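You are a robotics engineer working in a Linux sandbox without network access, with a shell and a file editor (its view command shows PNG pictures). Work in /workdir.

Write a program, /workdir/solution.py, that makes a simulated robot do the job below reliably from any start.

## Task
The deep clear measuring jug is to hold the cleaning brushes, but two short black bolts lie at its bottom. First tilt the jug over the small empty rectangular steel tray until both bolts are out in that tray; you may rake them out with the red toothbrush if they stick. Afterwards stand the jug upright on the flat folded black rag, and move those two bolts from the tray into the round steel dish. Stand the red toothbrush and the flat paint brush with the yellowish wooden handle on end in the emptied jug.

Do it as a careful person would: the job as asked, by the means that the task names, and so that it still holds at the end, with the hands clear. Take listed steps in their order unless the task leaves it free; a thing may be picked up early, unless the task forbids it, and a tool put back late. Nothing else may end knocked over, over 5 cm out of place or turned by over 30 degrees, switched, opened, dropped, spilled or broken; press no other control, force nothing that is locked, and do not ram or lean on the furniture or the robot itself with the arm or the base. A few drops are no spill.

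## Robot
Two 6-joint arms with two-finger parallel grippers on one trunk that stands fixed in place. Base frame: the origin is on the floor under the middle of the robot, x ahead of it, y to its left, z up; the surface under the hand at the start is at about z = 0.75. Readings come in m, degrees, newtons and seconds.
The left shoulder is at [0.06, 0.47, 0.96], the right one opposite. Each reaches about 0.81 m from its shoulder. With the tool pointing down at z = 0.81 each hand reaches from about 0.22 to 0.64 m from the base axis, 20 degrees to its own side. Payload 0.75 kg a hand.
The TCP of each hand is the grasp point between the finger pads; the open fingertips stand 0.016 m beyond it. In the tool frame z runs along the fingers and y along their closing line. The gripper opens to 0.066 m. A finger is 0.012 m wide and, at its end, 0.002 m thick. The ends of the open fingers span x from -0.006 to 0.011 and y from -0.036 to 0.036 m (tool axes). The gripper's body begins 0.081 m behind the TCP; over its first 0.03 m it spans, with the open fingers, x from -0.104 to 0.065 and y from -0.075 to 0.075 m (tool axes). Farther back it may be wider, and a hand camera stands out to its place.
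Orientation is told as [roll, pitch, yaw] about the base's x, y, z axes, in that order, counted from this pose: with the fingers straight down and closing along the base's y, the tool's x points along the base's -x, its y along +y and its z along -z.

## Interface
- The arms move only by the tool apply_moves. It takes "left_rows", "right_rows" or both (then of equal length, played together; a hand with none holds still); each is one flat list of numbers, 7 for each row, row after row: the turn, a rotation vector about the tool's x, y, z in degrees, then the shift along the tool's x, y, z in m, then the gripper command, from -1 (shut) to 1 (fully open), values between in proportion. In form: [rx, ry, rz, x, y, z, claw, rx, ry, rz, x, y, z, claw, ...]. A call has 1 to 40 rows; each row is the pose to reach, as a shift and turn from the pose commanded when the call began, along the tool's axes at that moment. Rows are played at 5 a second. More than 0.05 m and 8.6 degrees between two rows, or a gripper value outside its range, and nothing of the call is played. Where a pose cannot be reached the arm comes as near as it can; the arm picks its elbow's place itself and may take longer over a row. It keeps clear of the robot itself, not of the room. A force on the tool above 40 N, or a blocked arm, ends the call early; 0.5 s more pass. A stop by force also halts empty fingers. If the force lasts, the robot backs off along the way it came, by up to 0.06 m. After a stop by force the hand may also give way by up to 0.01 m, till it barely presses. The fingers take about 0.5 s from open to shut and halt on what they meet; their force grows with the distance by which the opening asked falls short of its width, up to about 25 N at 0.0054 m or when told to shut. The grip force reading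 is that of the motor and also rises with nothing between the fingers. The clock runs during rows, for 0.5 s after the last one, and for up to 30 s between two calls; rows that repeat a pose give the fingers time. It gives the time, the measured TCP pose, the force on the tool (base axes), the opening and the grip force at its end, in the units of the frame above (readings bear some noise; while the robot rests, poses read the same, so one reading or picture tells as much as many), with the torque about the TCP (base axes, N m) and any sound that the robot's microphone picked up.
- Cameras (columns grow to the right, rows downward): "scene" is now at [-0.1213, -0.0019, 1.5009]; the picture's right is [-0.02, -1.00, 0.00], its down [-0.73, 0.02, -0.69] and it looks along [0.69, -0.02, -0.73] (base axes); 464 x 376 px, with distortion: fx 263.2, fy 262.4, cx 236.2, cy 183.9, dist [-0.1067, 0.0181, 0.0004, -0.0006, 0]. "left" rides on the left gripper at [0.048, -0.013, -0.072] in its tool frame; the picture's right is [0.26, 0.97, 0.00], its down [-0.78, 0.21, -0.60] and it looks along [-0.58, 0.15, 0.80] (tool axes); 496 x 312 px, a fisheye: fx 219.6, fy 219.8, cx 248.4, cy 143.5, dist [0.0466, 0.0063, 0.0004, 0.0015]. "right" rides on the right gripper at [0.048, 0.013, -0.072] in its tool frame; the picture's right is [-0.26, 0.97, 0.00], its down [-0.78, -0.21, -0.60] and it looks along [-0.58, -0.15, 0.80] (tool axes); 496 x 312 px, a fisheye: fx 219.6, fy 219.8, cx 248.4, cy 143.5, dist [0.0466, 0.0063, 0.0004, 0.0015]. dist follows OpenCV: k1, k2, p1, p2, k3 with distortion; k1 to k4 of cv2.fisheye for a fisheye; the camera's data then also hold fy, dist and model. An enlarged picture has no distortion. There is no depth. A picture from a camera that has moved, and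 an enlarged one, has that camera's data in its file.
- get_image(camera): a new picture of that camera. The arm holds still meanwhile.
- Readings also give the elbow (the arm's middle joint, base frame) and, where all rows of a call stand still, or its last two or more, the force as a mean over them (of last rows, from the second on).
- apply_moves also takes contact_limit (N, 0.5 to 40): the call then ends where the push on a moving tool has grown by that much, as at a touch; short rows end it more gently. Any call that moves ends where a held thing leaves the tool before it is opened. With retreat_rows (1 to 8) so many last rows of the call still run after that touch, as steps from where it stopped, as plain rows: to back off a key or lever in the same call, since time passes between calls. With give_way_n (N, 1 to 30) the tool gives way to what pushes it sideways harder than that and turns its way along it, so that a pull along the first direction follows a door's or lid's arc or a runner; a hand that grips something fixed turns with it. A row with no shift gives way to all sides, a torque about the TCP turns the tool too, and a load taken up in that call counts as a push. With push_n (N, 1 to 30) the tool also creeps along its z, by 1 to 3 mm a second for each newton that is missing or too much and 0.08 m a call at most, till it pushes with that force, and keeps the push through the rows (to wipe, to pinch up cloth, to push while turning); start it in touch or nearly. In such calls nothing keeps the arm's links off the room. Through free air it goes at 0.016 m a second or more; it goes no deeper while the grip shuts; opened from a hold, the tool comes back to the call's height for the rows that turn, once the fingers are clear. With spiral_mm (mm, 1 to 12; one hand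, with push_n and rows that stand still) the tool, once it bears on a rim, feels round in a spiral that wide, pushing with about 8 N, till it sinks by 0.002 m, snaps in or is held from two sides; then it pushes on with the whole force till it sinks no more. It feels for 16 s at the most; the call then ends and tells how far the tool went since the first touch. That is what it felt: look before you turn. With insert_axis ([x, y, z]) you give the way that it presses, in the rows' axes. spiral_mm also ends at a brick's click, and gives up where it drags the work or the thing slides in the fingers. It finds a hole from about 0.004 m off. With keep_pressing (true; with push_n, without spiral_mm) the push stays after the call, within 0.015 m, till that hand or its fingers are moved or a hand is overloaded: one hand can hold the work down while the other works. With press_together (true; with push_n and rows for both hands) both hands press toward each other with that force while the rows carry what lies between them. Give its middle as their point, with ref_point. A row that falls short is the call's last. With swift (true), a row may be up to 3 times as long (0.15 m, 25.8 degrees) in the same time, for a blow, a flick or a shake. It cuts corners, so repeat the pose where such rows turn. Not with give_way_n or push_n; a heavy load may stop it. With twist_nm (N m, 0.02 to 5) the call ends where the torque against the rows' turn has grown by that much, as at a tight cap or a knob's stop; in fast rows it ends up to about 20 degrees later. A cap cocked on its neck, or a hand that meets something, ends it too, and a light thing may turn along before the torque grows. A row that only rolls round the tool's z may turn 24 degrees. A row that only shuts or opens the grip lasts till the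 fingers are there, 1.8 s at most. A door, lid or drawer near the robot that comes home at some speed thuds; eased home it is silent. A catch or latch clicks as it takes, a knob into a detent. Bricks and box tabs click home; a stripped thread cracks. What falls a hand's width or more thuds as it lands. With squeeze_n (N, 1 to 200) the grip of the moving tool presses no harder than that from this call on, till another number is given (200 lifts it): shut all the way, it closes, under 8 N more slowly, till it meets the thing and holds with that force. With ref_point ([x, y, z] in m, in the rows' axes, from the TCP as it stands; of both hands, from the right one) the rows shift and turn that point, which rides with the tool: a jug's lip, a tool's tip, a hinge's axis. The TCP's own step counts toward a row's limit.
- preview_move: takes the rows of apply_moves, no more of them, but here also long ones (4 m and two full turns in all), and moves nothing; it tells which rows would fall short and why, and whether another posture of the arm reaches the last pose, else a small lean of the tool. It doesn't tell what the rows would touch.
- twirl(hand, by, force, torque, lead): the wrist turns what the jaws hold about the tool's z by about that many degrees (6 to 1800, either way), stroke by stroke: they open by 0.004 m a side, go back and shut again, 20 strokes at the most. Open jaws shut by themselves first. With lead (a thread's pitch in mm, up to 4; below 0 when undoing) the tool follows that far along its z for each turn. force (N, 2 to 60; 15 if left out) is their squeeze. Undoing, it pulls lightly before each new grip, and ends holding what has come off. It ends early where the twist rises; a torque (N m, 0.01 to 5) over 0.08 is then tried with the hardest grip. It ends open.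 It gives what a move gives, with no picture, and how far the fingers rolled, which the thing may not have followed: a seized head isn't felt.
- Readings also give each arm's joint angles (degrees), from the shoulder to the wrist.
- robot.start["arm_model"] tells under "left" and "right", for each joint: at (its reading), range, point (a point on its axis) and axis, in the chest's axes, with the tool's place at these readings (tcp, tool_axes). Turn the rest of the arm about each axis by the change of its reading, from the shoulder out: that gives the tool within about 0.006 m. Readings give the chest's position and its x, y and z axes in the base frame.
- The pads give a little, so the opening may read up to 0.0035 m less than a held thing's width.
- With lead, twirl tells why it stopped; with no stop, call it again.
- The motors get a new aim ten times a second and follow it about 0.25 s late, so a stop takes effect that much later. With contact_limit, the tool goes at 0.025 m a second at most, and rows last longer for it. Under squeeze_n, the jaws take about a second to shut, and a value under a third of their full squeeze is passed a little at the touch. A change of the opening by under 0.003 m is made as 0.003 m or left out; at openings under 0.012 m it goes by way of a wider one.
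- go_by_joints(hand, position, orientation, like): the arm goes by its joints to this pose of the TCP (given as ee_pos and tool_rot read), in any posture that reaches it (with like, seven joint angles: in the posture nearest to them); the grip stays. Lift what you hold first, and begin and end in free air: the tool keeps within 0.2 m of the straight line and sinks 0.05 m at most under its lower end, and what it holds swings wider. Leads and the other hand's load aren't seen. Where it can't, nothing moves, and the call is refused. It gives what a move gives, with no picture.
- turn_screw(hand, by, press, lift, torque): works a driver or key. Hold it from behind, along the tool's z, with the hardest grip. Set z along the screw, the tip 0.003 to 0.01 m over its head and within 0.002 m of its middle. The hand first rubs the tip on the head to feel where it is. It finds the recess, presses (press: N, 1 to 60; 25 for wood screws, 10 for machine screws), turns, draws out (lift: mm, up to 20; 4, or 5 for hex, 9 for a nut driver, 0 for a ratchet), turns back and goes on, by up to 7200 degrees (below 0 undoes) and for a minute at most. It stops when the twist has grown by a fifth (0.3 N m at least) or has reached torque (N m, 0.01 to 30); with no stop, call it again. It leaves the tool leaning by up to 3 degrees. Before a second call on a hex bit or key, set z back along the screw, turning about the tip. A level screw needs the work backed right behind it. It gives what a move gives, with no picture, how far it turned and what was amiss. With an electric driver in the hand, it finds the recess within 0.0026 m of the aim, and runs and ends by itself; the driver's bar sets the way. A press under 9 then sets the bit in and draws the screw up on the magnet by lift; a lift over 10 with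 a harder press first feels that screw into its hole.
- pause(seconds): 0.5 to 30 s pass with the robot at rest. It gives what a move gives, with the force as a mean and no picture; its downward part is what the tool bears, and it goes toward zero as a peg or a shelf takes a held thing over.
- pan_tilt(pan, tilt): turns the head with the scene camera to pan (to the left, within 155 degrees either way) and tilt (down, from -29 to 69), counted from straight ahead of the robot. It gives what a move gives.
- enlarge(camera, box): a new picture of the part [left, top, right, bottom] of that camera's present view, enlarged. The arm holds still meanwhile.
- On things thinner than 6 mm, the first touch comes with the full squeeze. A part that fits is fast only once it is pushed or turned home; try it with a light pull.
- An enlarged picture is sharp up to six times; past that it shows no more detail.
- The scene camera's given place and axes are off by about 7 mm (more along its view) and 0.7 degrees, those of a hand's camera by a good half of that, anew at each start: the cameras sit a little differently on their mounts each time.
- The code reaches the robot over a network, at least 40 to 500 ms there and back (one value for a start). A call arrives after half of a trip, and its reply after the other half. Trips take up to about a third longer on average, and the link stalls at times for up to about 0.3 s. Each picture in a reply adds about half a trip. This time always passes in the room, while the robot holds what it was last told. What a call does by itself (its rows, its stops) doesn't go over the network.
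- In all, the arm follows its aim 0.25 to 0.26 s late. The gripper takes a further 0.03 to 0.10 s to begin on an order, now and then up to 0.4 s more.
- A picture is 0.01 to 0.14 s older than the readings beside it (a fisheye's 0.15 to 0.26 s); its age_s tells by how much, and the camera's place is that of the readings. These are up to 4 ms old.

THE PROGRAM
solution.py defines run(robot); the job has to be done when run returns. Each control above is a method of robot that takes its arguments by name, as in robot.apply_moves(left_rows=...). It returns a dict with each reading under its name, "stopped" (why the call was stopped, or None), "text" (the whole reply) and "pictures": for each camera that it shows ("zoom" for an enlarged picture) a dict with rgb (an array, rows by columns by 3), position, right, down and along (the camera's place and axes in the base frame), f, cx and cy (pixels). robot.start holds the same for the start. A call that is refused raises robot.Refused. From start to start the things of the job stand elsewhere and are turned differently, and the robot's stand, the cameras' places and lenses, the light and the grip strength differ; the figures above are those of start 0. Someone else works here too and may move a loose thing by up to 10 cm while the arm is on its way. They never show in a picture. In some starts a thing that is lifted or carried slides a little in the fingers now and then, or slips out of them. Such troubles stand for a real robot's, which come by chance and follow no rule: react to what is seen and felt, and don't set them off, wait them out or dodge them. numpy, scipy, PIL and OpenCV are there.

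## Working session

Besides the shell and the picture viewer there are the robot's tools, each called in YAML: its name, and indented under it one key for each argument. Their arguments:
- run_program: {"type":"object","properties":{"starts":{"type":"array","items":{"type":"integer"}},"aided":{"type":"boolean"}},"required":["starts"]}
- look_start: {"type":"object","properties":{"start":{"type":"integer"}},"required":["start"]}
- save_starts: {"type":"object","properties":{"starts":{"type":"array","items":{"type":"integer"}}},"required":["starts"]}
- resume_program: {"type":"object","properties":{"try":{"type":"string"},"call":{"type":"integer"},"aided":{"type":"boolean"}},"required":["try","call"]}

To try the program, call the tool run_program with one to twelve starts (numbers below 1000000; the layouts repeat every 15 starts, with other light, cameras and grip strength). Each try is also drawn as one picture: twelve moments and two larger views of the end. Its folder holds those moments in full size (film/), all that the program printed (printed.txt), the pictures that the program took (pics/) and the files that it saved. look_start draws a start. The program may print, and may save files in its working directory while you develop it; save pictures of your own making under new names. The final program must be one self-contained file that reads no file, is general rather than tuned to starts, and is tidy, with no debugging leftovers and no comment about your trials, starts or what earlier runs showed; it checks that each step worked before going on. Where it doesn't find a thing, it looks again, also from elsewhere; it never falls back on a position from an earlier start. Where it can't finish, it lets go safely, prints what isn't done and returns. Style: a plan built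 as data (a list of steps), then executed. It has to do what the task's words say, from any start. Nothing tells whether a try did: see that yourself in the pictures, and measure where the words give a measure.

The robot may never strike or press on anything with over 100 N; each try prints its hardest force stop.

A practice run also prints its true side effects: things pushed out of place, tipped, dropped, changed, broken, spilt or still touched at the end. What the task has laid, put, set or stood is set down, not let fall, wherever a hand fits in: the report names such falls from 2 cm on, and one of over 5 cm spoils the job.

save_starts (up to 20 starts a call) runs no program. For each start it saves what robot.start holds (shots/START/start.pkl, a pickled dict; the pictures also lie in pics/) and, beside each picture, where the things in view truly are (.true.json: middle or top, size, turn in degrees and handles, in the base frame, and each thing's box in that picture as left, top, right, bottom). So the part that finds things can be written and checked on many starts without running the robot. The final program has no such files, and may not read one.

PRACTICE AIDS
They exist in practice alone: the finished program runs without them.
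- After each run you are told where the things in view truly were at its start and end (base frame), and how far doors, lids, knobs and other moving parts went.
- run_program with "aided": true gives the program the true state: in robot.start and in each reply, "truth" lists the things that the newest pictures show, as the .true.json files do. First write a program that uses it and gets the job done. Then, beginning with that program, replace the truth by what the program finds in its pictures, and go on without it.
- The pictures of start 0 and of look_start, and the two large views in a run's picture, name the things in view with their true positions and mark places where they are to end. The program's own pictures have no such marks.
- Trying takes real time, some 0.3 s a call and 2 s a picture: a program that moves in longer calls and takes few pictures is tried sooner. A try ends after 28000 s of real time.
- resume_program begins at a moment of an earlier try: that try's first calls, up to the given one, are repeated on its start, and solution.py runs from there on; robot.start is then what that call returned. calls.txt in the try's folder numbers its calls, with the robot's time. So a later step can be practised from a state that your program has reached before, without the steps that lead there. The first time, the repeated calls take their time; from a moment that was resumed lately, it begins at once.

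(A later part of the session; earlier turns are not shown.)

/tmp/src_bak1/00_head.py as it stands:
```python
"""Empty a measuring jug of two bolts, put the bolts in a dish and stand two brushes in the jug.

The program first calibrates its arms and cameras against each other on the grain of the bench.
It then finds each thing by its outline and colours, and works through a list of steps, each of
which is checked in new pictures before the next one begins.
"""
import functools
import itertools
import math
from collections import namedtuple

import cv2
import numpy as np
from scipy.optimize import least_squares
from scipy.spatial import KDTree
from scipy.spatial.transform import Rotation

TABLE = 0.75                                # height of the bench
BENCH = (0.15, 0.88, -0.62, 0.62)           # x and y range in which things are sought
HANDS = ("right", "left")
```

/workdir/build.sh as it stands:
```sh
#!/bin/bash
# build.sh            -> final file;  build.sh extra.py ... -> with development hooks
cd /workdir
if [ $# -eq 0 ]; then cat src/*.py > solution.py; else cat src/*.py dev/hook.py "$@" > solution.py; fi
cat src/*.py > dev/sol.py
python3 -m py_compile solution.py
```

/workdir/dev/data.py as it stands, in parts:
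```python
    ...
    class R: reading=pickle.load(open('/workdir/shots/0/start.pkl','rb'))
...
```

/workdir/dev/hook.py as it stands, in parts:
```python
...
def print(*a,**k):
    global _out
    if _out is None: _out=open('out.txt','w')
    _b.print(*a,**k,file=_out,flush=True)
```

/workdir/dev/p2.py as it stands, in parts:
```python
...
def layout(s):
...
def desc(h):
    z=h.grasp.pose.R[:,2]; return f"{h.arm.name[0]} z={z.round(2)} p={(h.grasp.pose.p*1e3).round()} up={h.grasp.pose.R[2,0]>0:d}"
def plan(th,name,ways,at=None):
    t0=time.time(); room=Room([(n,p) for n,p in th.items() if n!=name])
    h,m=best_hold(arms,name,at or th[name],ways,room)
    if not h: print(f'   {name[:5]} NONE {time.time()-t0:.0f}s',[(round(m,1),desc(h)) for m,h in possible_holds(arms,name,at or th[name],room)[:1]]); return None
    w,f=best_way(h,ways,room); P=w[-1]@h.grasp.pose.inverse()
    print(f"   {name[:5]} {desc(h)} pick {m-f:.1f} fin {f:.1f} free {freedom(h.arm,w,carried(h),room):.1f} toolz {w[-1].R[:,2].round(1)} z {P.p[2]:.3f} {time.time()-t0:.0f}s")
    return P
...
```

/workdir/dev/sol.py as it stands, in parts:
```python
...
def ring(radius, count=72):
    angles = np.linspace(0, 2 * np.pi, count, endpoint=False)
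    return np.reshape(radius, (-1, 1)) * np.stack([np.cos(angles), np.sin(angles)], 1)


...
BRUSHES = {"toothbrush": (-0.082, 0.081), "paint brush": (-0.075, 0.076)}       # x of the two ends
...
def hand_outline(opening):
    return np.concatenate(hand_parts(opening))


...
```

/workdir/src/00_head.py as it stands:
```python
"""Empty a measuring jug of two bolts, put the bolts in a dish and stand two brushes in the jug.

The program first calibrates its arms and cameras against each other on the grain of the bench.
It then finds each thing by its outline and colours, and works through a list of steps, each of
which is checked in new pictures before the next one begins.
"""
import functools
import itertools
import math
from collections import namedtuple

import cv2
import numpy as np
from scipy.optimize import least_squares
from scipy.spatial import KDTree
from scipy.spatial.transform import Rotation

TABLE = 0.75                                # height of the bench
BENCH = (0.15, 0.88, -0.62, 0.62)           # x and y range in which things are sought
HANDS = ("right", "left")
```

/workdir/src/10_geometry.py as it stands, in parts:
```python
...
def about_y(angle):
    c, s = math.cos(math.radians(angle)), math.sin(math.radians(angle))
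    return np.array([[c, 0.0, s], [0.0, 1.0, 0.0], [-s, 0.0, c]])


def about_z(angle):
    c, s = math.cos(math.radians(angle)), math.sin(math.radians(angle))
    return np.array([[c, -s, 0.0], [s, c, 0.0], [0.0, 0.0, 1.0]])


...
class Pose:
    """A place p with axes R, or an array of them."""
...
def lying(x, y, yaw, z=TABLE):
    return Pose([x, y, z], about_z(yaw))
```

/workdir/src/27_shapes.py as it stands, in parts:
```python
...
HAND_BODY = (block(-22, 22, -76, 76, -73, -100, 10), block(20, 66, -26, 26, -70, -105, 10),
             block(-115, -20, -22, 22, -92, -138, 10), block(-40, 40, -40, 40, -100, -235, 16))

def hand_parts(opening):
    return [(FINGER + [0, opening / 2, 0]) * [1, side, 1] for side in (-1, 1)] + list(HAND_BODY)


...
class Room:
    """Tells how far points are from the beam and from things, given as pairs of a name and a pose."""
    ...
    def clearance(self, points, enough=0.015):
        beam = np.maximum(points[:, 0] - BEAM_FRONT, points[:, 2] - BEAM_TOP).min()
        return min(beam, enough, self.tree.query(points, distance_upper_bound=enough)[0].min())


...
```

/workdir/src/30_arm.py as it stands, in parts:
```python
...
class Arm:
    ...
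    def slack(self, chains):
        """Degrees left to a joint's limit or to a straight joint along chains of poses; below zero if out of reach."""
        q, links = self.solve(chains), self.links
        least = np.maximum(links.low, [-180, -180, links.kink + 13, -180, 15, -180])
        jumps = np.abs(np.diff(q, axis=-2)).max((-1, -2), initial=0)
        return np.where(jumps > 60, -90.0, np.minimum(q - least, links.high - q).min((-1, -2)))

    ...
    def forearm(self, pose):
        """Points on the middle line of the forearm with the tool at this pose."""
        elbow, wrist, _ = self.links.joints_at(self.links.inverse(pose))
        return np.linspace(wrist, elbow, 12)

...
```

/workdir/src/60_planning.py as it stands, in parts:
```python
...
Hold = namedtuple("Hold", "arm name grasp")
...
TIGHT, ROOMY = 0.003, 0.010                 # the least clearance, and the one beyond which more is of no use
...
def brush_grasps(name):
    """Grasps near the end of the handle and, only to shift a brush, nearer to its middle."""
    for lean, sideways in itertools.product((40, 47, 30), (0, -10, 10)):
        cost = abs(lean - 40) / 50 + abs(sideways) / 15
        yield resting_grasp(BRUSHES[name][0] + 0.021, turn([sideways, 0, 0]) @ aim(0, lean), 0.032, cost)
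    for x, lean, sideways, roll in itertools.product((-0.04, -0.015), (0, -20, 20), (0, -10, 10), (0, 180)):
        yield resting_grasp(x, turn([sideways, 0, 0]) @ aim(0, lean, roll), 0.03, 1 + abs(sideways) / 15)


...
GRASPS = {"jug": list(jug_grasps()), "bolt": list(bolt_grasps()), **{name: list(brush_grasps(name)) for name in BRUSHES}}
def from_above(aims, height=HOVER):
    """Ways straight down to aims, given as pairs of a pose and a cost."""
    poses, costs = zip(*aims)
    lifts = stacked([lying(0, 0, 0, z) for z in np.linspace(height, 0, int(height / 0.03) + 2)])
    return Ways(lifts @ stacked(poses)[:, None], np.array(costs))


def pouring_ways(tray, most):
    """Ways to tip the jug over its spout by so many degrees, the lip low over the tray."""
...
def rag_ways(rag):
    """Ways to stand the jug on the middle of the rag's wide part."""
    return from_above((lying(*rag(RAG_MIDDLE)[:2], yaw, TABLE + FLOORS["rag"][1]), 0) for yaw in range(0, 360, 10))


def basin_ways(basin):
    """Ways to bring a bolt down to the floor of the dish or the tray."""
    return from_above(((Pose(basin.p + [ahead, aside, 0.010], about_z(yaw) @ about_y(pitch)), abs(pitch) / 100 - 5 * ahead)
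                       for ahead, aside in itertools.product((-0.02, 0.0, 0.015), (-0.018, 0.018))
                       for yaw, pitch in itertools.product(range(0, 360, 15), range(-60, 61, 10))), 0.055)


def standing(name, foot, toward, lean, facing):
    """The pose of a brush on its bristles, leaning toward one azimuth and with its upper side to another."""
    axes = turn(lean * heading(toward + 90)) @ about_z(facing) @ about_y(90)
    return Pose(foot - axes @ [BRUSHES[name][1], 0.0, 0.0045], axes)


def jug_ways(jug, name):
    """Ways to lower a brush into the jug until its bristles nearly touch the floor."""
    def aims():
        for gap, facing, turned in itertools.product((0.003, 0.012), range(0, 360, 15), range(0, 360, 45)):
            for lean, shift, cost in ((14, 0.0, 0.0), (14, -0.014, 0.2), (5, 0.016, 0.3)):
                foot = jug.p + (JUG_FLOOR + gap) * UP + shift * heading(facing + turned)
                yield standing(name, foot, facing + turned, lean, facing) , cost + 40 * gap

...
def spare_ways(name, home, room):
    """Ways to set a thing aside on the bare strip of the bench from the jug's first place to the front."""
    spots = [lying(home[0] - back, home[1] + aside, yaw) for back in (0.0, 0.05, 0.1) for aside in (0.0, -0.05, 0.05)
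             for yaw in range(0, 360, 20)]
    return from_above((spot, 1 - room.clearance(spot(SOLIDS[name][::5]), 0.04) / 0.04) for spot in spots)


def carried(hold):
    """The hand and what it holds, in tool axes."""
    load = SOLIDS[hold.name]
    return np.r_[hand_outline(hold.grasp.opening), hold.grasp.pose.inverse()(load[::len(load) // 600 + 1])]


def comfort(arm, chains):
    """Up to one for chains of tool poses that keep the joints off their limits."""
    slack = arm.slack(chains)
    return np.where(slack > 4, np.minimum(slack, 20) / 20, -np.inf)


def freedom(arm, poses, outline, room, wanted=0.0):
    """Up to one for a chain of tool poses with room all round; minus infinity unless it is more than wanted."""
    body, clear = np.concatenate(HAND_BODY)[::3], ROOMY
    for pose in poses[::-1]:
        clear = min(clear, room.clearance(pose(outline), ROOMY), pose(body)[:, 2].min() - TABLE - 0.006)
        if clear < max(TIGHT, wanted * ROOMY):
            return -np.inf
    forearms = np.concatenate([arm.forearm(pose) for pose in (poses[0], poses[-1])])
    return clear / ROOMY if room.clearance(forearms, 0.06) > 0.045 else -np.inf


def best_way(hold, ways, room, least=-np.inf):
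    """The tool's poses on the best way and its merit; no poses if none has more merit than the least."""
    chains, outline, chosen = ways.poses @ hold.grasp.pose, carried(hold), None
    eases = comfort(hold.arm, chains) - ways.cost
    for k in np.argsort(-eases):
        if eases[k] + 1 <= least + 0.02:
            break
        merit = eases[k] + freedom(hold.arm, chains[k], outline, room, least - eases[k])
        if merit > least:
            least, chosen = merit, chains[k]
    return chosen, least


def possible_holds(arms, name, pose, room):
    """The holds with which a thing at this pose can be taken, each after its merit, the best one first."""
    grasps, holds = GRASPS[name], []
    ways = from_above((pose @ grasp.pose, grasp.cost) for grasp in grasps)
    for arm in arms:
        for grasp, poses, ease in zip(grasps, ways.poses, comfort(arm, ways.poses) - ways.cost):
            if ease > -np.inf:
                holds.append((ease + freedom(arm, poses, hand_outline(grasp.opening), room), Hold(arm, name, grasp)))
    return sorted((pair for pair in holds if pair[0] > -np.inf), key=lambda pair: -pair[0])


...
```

```bash
cd /workdir && python3 - <<'E'
f='src/60_planning.py'; s=open(f).read()
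s=s.replace('0.03, 1 + abs(sideways) / 15)','0.03, 2 + abs(sideways) / 15)')
i=s.index('def basin_ways'); j=s.index('def standing')
s=s[:i]+'''def basin_ways(basin):
    """Ways to bring a bolt down to the floor of the dish or the tray; the higher ones are a last resort."""
    return from_above(((Pose(basin.p + [ahead, aside, gap], about_z(yaw) @ about_y(pitch)), cost + abs(pitch) / 200)
                       for gap, cost in ((0.010, 0.0), (0.018, 0.4), (0.035, 2.0))
                       for ahead, aside in ((0.015, -0.018), (0.015, 0.018), (-0.01, -0.018), (-0.01, 0.018))
                       for yaw, pitch in itertools.product(range(0, 360, 15), range(-56, 57, 8))), 0.055)


'''+s[j:]
s=s.replace('''            for lean, shift, cost in ((14, 0.0, 0.0), (14, -0.014, 0.2), (5, 0.016, 0.3)):''','''            for lean, shift, cost in ((9, 0.019, 0.0), (12, 0.008, 0.3), (0, 0.02, 0.3)):''').replace('facing) , cost','facing), cost')
i=s.index('def comfort')
s=s[:i]+'''def comfort(arm, chains):
    """Up to one for chains of tool poses that keep the joints off their limits."""
    slack = arm.slack(chains)
    return np.where(slack > 4, np.minimum(slack, 20) / 20, -np.inf)


def freedom(arm, poses, outline, room, wanted):
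    """Up to one for a chain of tool poses with room all round; minus infinity if it is less than wanted."""
    clear = ROOMY
    for pose in poses[::-1]:
        clear = min(clear, room.clearance(pose(outline), ROOMY), pose(HAND_CORNERS)[:, 2].min() - TABLE - 0.006)
        if clear < max(TIGHT, wanted * ROOMY):
            return -np.inf
    forearms = np.r_[arm.forearm(poses[0]), arm.forearm(poses[-1])]
    return clear / ROOMY if room.clearance(forearms, 0.06) > 0.045 else -np.inf


def best_way(holds, ways, room, least=-np.inf):
    """The way that suits all the holds best, and its merit; None if no way has more merit than the least."""
    chains, chosen = [ways.poses @ hold.grasp.pose for hold in holds], None
    hopes = sum(comfort(hold.arm, chain) + 1 for hold, chain in zip(holds, chains)) - ways.cost
    outlines = [carried(hold) for hold in holds] if hopes.max() > least else []
    for k in np.argsort(-hopes):
        merit = hopes[k]
        if merit <= least + 0.02:
            break
        for hold, chain, outline in zip(holds, chains, outlines):
            if merit > least:
                merit += freedom(hold.arm, chain[k], outline, room, least - merit + 1) - 1
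        if merit > least:
            least, chosen = merit, ways.poses[k]
    return chosen, least


def rated_holds(arms, name, ways, room, least=-np.inf):
    """The holds with which a thing can go one of the ways, each after its merit, the best one first."""
    rated = []
    for arm, grasp in itertools.product(arms, GRASPS[name]):
        hold = Hold(arm, name, grasp)
        way, merit = best_way([hold], ways, room, least + grasp.cost)
        if way is not None:
            rated.append((merit - grasp.cost, hold))
    return sorted(rated, key=lambda pair: -pair[0])


def best_hold(starts, ways, room, least):
    """Of rated holds, the one that best goes one of the ways, or None."""
    chosen = None
    for merit, hold in starts:
        way, finish = best_way([hold], ways, room, least - merit)
        if way is not None:
            least, chosen = merit + finish, hold
    return chosen


def best_detour(starts, finishes, spare, room):
    """Of rated holds, one with which to set a thing aside so that another can finish, and the way; or None."""
    least, chosen = -np.inf, None
    for (merit, hold), (finish, second) in itertools.product(starts[:8], finishes[:8]):
        way, between = best_way([hold, second], spare, room, max(least - merit - finish, 2.0))
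        if way is not None:
            least, chosen = merit + between + finish, (hold, way)
    return chosen
'''
open(f,'w').write(s)
f='src/27_shapes.py'; s=open(f).read()
s=s.replace('''

def hand_parts''','''HAND_CORNERS = np.concatenate(HAND_BODY)[ConvexHull(np.concatenate(HAND_BODY)).vertices]


def hand_parts''',1)
open(f,'w').write(s)
f='src/00_head.py'; s=open(f).read()
s=s.replace('import KDTree','import ConvexHull, KDTree'); open(f,'w').write(s)
f='dev/p2.py'; s=open(f).read()
i=s.index('def plan(')
s=s[:i]+'''def plan(th,name,ways,home):
    t0=time.time(); room=Room([(n,p) for n,p in th.items() if n!=name]); out=''
    for _ in range(2):
        starts=rated_holds(arms,name,from_above([(th[name],0)]),room); h=best_hold(starts,ways,room,2.2)
        if h: break
        d=best_detour(starts,rated_holds(arms,name,ways,room,1.0),spare_ways(name,home,room),room)
        if not d: break
        th[name]=d[1][-1]; out+=f'DETOUR {desc(d[0])} -> {th[name].p[:2]} {th[name].yaw:.0f} | '
    if not h: print(f'   {name[:5]} NONE {out} {time.time()-t0:.0f}s',[(round(m,1),desc(h)) for m,h in starts[:1]]); return None
    w,f=best_way([h],ways,room); m=[m for m,x in starts if x is h][0]; T=w@h.grasp.pose
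    print(f"   {name[:5]} {out}{desc(h)} pick {m:.1f} fin {f:.1f} free {freedom(h.arm,T,carried(h),room,0):.1f} toolz {T[-1].R[:,2].round(1)} z {w[-1].p[2]:.3f} {time.time()-t0:.0f}s")
    return w[-1]
if __name__=='__main__':
  for s in map(int,sys.argv[1:]):
    th=layout(s); print(s); home=th['jug'].p
    plan(th,'jug',pouring_ways(th['tray'],125),home)
    th['jug']=plan(th,'jug',rag_ways(th['rag']),home)
    th['bolt']=th['tray']@lying(0.03,0.02,40*s,0.002); th['bolt']=plan(th,'bolt',basin_ways(th['dish']),home) or th['bolt']
    for b in BRUSHES: th[b]=plan(th,b,jug_ways(th['jug'],b),home) or th[b]
'''
open(f,'w').write(s)
E
./build.sh; cd dev; (python3 p2.py 0 1 2 3 4 5 6 7 > /tmp/a.txt 2>&1 &  python3 p2.py 8 9 10 11 12 13 14 > /tmp/b.txt 2>&1; wait); cat /tmp/a.txt /tmp/b.txt | grep -v "jug.*pick [12].[0-9] fin [12]\.[5-90] free 1.0" | cut -c1-220
```

```text
0
   bolt r z=[ 0.  0. -1.] p=[ 4.  0. 16.] up=0 pick 2.0 fin 0.6 free 0.8 toolz [ 0.5  0.1 -0.8] z 0.768 1s
   tooth l z=[ 0.64  0.   -0.77] p=[-68.   0.  16.] up=0 pick 1.2 fin 1.9 free 1.0 toolz [ 0.6  0.2 -0.8] z 0.841 1s
   paint DETOUR r z=[ 0.64 -0.13 -0.75] p=[-61.   3.  19.] up=0 -> [ 0.4 -0.1] -20 | l z=[ 0.73  0.   -0.68] p=[-63.   0.  16.] up=0 pick 1.6 fin 1.9 free 1.0 toolz [-0.4 -0.4 -0.8] z 0.836 4s
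1
   bolt r z=[ 0.  0. -1.] p=[ 4.  0. 16.] up=0 pick 2.0 fin 0.6 free 0.9 toolz [ 0.4  0.4 -0.8] z 0.768 1s
   tooth DETOUR r z=[ 0.64  0.   -0.77] p=[-68.   0.  16.] up=0 -> [0.4 0. ] 0 | l z=[ 0.64  0.   -0.77] p=[-68.   0.  16.] up=0 pick 2.0 fin 1.9 free 1.0 toolz [-0.5 -0.5 -0.8] z 0.841 4s
   paint l z=[ 0.64  0.   -0.77] p=[-61.   0.  16.] up=0 pick 1.7 fin 1.9 free 1.0 toolz [ 0.6  0.3 -0.8] z 0.836 1s
2
   bolt r z=[ 0.  0. -1.] p=[ 4.  0. 16.] up=0 pick 2.0 fin 0.3 free 0.6 toolz [ 0.6  0.3 -0.8] z 0.768 3s
   tooth l z=[ 0.64  0.   -0.77] p=[-68.   0.  16.] up=0 pick 1.2 fin 1.9 free 1.0 toolz [-0.5 -0.5 -0.8] z 0.841 1s
   paint NONE  2s []
3
   bolt r z=[ 0.  0. -1.] p=[-5. -0. 16.] up=1 pick 2.0 fin 0.7 free 0.9 toolz [ 0.5  0.3 -0.8] z 0.768 2s
   tooth l z=[ 0.64  0.   -0.77] p=[-68.   0.  16.] up=0 pick 2.0 fin 1.9 free 1.0 toolz [-0.3 -0.6 -0.8] z 0.841 1s
   paint DETOUR r z=[ 0.   -0.17 -0.98] p=[-11.   3.  19.] up=0 -> [ 0.35 -0.05] -100 | l z=[ 0.64  0.   -0.77] p=[-61.   0.  16.] up=0 pick 2.0 fin 1.9 free 1.0 toolz [ 0.2  0.6 -0.8] z 0.836 3s
4
   bolt r z=[ 0.  0. -1.] p=[ 4.  0. 16.] up=0 pick 2.0 fin 0.9 free 1.0 toolz [ 0.4  0.4 -0.8] z 0.768 2s
   tooth r z=[ 0.5   0.   -0.87] p=[-65.   0.  17.] up=0 pick 1.7 fin 0.8 free 0.6 toolz [ 0.   0.9 -0.4] z 0.852 1s
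   paint DETOUR r z=[ 0.5   0.   -0.87] p=[-58.   0.  17.] up=0 -> [ 0.4  -0.05] -20 | l z=[ 0.73  0.   -0.68] p=[-63.   0.  16.] up=0 pick 1.8 fin 1.9 free 1.0 toolz [ 0.1  0.5 -0.8] z 0.836 5s
5
   bolt r z=[ 0.  0. -1.] p=[-5. -0. 16.] up=1 pick 2.0 fin 0.7 free 0.9 toolz [ 0.4  0.4 -0.8] z 0.768 1s
   tooth DETOUR l z=[ 0.  0. -1.] p=[-45.  -0.  16.] up=1 -> [0.4  0.05] -100 | l z=[ 0.64  0.   -0.77] p=[-68.   0.  16.] up=0 pick 2.0 fin 1.9 free 1.0 toolz [-0.3 -0.6 -0.8] z 0.841 3s
   paint DETOUR r z=[ 0.5   0.   -0.87] p=[-58.   0.  17.] up=0 -> [0.4 0. ] 0 | l z=[ 0.64  0.   -0.77] p=[-61.   0.  16.] up=0 pick 2.0 fin 1.9 free 1.0 toolz [ 0.3  0.6 -0.8] z 0.836 4s
6
   bolt NONE  4s [(np.float64(2.0), 'r z=[ 0.  0. -1.] p=[ 4.  0. 16.] up=0')]
   tooth l z=[ 0.5   0.   -0.87] p=[-65.   0.  17.] up=0 pick 1.6 fin 1.9 free 1.0 toolz [ 0.7  0.4 -0.6] z 0.841 1s
   paint DETOUR r z=[ 0.64  0.   -0.77] p=[-61.   0.  16.] up=0 -> [0.4 0. ] 0 | l z=[ 0.64  0.   -0.77] p=[-61.   0.  16.] up=0 pick 2.0 fin 1.9 free 1.0 toolz [-0.5 -0.5 -0.8] z 0.836 4s
7
   bolt NONE  5s [(np.float64(2.0), 'r z=[ 0.  0. -1.] p=[ 4.  0. 16.] up=0')]
   tooth NONE  1s []
   paint NONE  1s []
8
   bolt r z=[ 0.  0. -1.] p=[ 4.  0. 16.] up=0 pick 2.0 fin 0.5 free 0.8 toolz [ 0.5  0.3 -0.8] z 0.768 2s
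   tooth r z=[ 0.64  0.   -0.77] p=[-68.   0.  16.] up=0 pick 2.0 fin 1.4 free 0.9 toolz [ 0.7  0.4 -0.5] z 0.852 1s
   paint DETOUR r z=[ 0.   -0.17 -0.98] p=[-36.   3.  19.] up=0 -> [ 0.4 -0.1] -20 | l z=[ 0.73  0.   -0.68] p=[-63.   0.  16.] up=0 pick 1.6 fin 1.9 free 1.0 toolz [ 0.5  0.1 -0.8] z 0.836 5s
9
   bolt r z=[ 0.  0. -1.] p=[ 4.  0. 16.] up=0 pick 2.0 fin 0.6 free 0.9 toolz [ 0.5  0.3 -0.8] z 0.768 2s
   tooth l z=[ 0.5   0.   -0.87] p=[-65.   0.  17.] up=0 pick 1.2 fin 1.9 free 1.0 toolz [-0.5 -0.5 -0.6] z 0.841 1s
   paint l z=[ 0.64 -0.13 -0.75] p=[-61.   3.  19.] up=0 pick 1.2 fin 1.9 free 1.0 toolz [ 0.6  0.3 -0.8] z 0.836 0s
10
   bolt r z=[ 0.  0. -1.] p=[ 4.  0. 16.] up=0 pick 2.0 fin 0.3 free 0.6 toolz [ 0.6  0.3 -0.8] z 0.768 2s
   tooth DETOUR r z=[ 0.5  -0.15 -0.85] p=[-65.   3.  19.] up=0 -> [ 0.45 -0.1 ] 0 | r z=[ 0.5   0.   -0.87] p=[-65.   0.  17.] up=0 pick 1.8 fin 1.8 free 1.0 toolz [ 0.   0.8 -0.6] z 0.841 3s
   paint NONE  3s []
11
   bolt DETOUR r z=[ 0.34  0.   -0.94] p=[-10.  -0.  15.] up=1 -> [0.4  0.05] 40 | l z=[ 0.  0. -1.] p=[ 4.  0. 16.] up=0 pick 1.9 fin 1.1 free 1.0 toolz [ 0.5 -0.5 -0.8] z 0.760 5s
   tooth l z=[ 0.73  0.   -0.68] p=[-70.   0.  16.] up=0 pick 1.3 fin 1.9 free 1.0 toolz [-0.3 -0.5 -0.8] z 0.841 1s
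   paint DETOUR r z=[ 0.5   0.   -0.87] p=[-58.   0.  17.] up=0 -> [0.4  0.05] 20 | l z=[ 0.64  0.   -0.77] p=[-61.   0.  16.] up=0 pick 1.9 fin 1.9 free 1.0 toolz [ 0.3  0.6 -0.8] z 0.836 4s
12
   bolt r z=[ 0.  0. -1.] p=[ 4.  0. 16.] up=0 pick 2.0 fin 1.3 free 1.0 toolz [ 0.3  0.3 -0.9] z 0.760 1s
   tooth r z=[ 0.64  0.   -0.77] p=[-68.   0.  16.] up=0 pick 2.0 fin 1.5 free 1.0 toolz [-0.2  0.7 -0.6] z 0.843 1s
   paint NONE  3s []
13
   bolt r z=[ 0.  0. -1.] p=[ 4.  0. 16.] up=0 pick 2.0 fin 0.2 free 0.6 toolz [ 0.6  0.3 -0.8] z 0.768 2s
   tooth r z=[ 0.64  0.   -0.77] p=[-68.   0.  16.] up=0 pick 1.8 fin 1.4 free 0.9 toolz [ 0.   0.9 -0.5] z 0.852 1s
   paint NONE  3s []
14
   bolt r z=[ 0.  0. -1.] p=[-5. -0. 16.] up=1 pick 2.0 fin 0.6 free 0.9 toolz [ 0.4  0.4 -0.8] z 0.768 1s
   tooth l z=[ 0.5   0.   -0.87] p=[-65.   0.  17.] up=0 pick 1.1 fin 1.9 free 1.0 toolz [-0.4 -0.7 -0.6] z 0.841 1s
   paint l z=[ 0.64 -0.13 -0.75] p=[-61.   3.  19.] up=0 pick 0.8 fin 1.9 free 1.0 toolz [ 0.5  0.4 -0.8] z 0.836 2s
```

```bash
cd /workdir && cat > /tmp/ed.py <<'E'
def sub(f,a,b,n=1):
    f='/workdir/'+f; s=open(f).read(); assert s.count(a)==n,(f,a,s.count(a)); open(f,'w').write(s.replace(a,b))
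def between(f,a,b,new):
    f='/workdir/'+f; s=open(f).read(); i=s.index(a); j=s.index(b,i+1) if b else len(s); open(f,'w').write(s[:i]+new+s[j:])
E
cp /tmp/ed.py dev/ed.py; cd dev; python3 - <<'E'
from ed import *
f='src/60_planning.py'
between(f,'def basin_ways','def standing','''def basin_ways(basin):
    """Ways to bring a bolt down to the floor of the dish or the tray; the higher ones are a last resort."""
    spots = [*ring(0.018, 8), (0.0, 0.0)]
    return from_above(((Pose(basin.p + [*spot, gap], about_z(yaw) @ about_y(pitch)), cost + abs(pitch) / 200 - 10 * spot[0])
                       for gap, cost in ((0.009, 0.0), (0.015, 0.3), (0.035, 2.0)) for spot in spots
                       for yaw, pitch in itertools.product(range(0, 360, 20), range(-54, 55, 6))), 0.05)


''')
sub(f,'''def best_way(holds, ways, room, least=-np.inf):''','''def best_way(holds, ways, room, least=-np.inf, shape=carried):''')
sub(f,'[carried(hold) for hold in holds]','[shape(hold) for hold in holds]')
sub(f,'def rated_holds(arms, name, ways, room, least=-np.inf):','def rated_holds(arms, name, ways, room, least=-np.inf, shape=carried):')
sub(f,'least + grasp.cost)','least + grasp.cost, shape)')
sub(f,'''def carried(hold):''','''def bare(hold):
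    return hand_outline(hold.grasp.opening)


def carried(hold):''')
sub(f,'np.r_[hand_outline(hold.grasp.opening), hold','np.r_[bare(hold), hold')
sub('src/30_arm.py','''        least = np.maximum(links.low, [-180, -180, links.kink + 13, -180, 15, -180])
        jumps = np.abs(np.diff(q, axis=-2)).max((-1, -2), initial=0)
        return np.where(jumps > 60, -90.0, np.minimum(q - least, links.high - q).min((-1, -2)))''','''        left = np.minimum(q - links.low, links.high - q)
        left[..., 2] = np.minimum(left[..., 2], 2 * (q[..., 2] - links.kink - 14))
        left[..., 4] = np.minimum(left[..., 4], q[..., 4] - 15)
        jumps = np.abs(np.diff(q, axis=-2)).max((-1, -2), initial=0)
        return np.where(jumps > 60, -90.0, left.min((-1, -2)))''')
sub('dev/p2.py','from_above([(th[name],0)]),room);','from_above([(th[name],0)]),room,shape=bare);')
E
cd ..; ./build.sh; cd dev; (python3 p2.py 0 1 2 3 4 5 6 7 > /tmp/a.txt 2>&1 &  python3 p2.py 8 9 10 11 12 13 14 > /tmp/b.txt 2>&1; wait); cat /tmp/a.txt /tmp/b.txt | grep -v "jug.*pick [12].[0-9] fin [12]\.[5-90] free 1.0" | grep -v "\(tooth\|paint\).*pick [12].[0-9] fin [12]\.[5-90] free 1.0"| cut -c1-220
```

```text
0
   bolt r z=[ 0.  0. -1.] p=[ 4.  0. 16.] up=0 pick 2.0 fin 1.0 free 0.9 toolz [ 0.6  0.2 -0.8] z 0.759 2s
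1
   bolt r z=[ 0.  0. -1.] p=[ 4.  0. 16.] up=0 pick 2.0 fin 0.6 free 0.8 toolz [ 0.5  0.4 -0.7] z 0.765 3s
2
   bolt r z=[ 0.  0. -1.] p=[ 4.  0. 16.] up=0 pick 2.0 fin 0.6 free 0.8 toolz [ 0.6  0.2 -0.7] z 0.765 4s
3
   bolt r z=[ 0.  0. -1.] p=[ 4.  0. 16.] up=0 pick 2.0 fin 1.1 free 0.9 toolz [ 0.6  0.2 -0.8] z 0.759 3s
4
   bolt r z=[ 0.  0. -1.] p=[ 4.  0. 16.] up=0 pick 2.0 fin 1.1 free 0.9 toolz [ 0.5  0.4 -0.8] z 0.759 2s
   tooth r z=[ 0.5   0.   -0.87] p=[-65.   0.  17.] up=0 pick 1.7 fin 0.8 free 0.6 toolz [ 0.   0.9 -0.4] z 0.852 1s
5
   bolt r z=[ 0.  0. -1.] p=[-5. -0. 16.] up=1 pick 2.0 fin 0.7 free 0.8 toolz [ 0.5  0.4 -0.7] z 0.765 2s
6
   bolt r z=[ 0.  0. -1.] p=[ 4.  0. 16.] up=0 pick 2.0 fin 0.5 free 0.8 toolz [ 0.6  0.2 -0.7] z 0.765 3s
7
   bolt r z=[ 0.  0. -1.] p=[ 4.  0. 16.] up=0 pick 2.0 fin 0.5 free 0.8 toolz [ 0.6  0.2 -0.7] z 0.765 3s
8
   bolt r z=[ 0.  0. -1.] p=[-5. -0. 16.] up=1 pick 2.0 fin 0.7 free 0.8 toolz [ 0.6  0.2 -0.7] z 0.765 3s
9
   bolt r z=[ 0.  0. -1.] p=[ 4.  0. 16.] up=0 pick 2.0 fin 0.7 free 0.8 toolz [ 0.6  0.2 -0.7] z 0.765 3s
10
   bolt r z=[ 0.  0. -1.] p=[ 4.  0. 16.] up=0 pick 2.0 fin 0.6 free 0.8 toolz [ 0.6  0.2 -0.7] z 0.765 3s
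   tooth r z=[ 0.5  -0.15 -0.85] p=[-65.   3.  19.] up=0 pick 0.4 fin 1.9 free 1.0 toolz [-0.2  0.8 -0.6] z 0.841 1s
   paint r z=[ 0.64  0.   -0.77] p=[-61.   0.  16.] up=0 pick 1.7 fin 1.1 free 0.5 toolz [ 0.7  0.2 -0.6] z 0.838 2s
11
   bolt DETOUR r z=[ 0.34  0.   -0.94] p=[-10.  -0.  15.] up=1 -> [0.4  0.05] 40 | l z=[ 0.  0. -1.] p=[ 4.  0. 16.] up=0 pick 1.9 fin 1.3 free 1.0 toolz [ 0.5 -0.4 -0.8] z 0.759 9s
12
   bolt r z=[ 0.  0. -1.] p=[ 4.  0. 16.] up=0 pick 2.0 fin 1.4 free 0.9 toolz [ 0.5  0.4 -0.8] z 0.759 2s
   paint l z=[ 0.64  0.   -0.77] p=[-61.   0.  16.] up=0 pick 1.5 fin 1.8 free 0.9 toolz [ 0.6 -0.2 -0.8] z 0.836 1s
13
   bolt r z=[ 0.  0. -1.] p=[ 4.  0. 16.] up=0 pick 2.0 fin 0.5 free 0.8 toolz [ 0.6  0.2 -0.7] z 0.765 3s
   tooth r z=[ 0.64  0.   -0.77] p=[-68.   0.  16.] up=0 pick 1.8 fin 1.4 free 0.9 toolz [ 0.   0.9 -0.5] z 0.852 1s
   paint l z=[ 0.73  0.   -0.68] p=[-63.   0.  16.] up=0 pick 1.1 fin 1.7 free 0.8 toolz [ 0.3  0.5 -0.8] z 0.836 1s
14
   bolt r z=[ 0.  0. -1.] p=[-5. -0. 16.] up=1 pick 2.0 fin 0.6 free 0.8 toolz [ 0.5  0.4 -0.7] z 0.765 3s
   paint l z=[ 0.64 -0.13 -0.75] p=[-61.   3.  19.] up=0 pick 0.8 fin 1.9 free 1.0 toolz [ 0.5  0.4 -0.8] z 0.836 2s
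```

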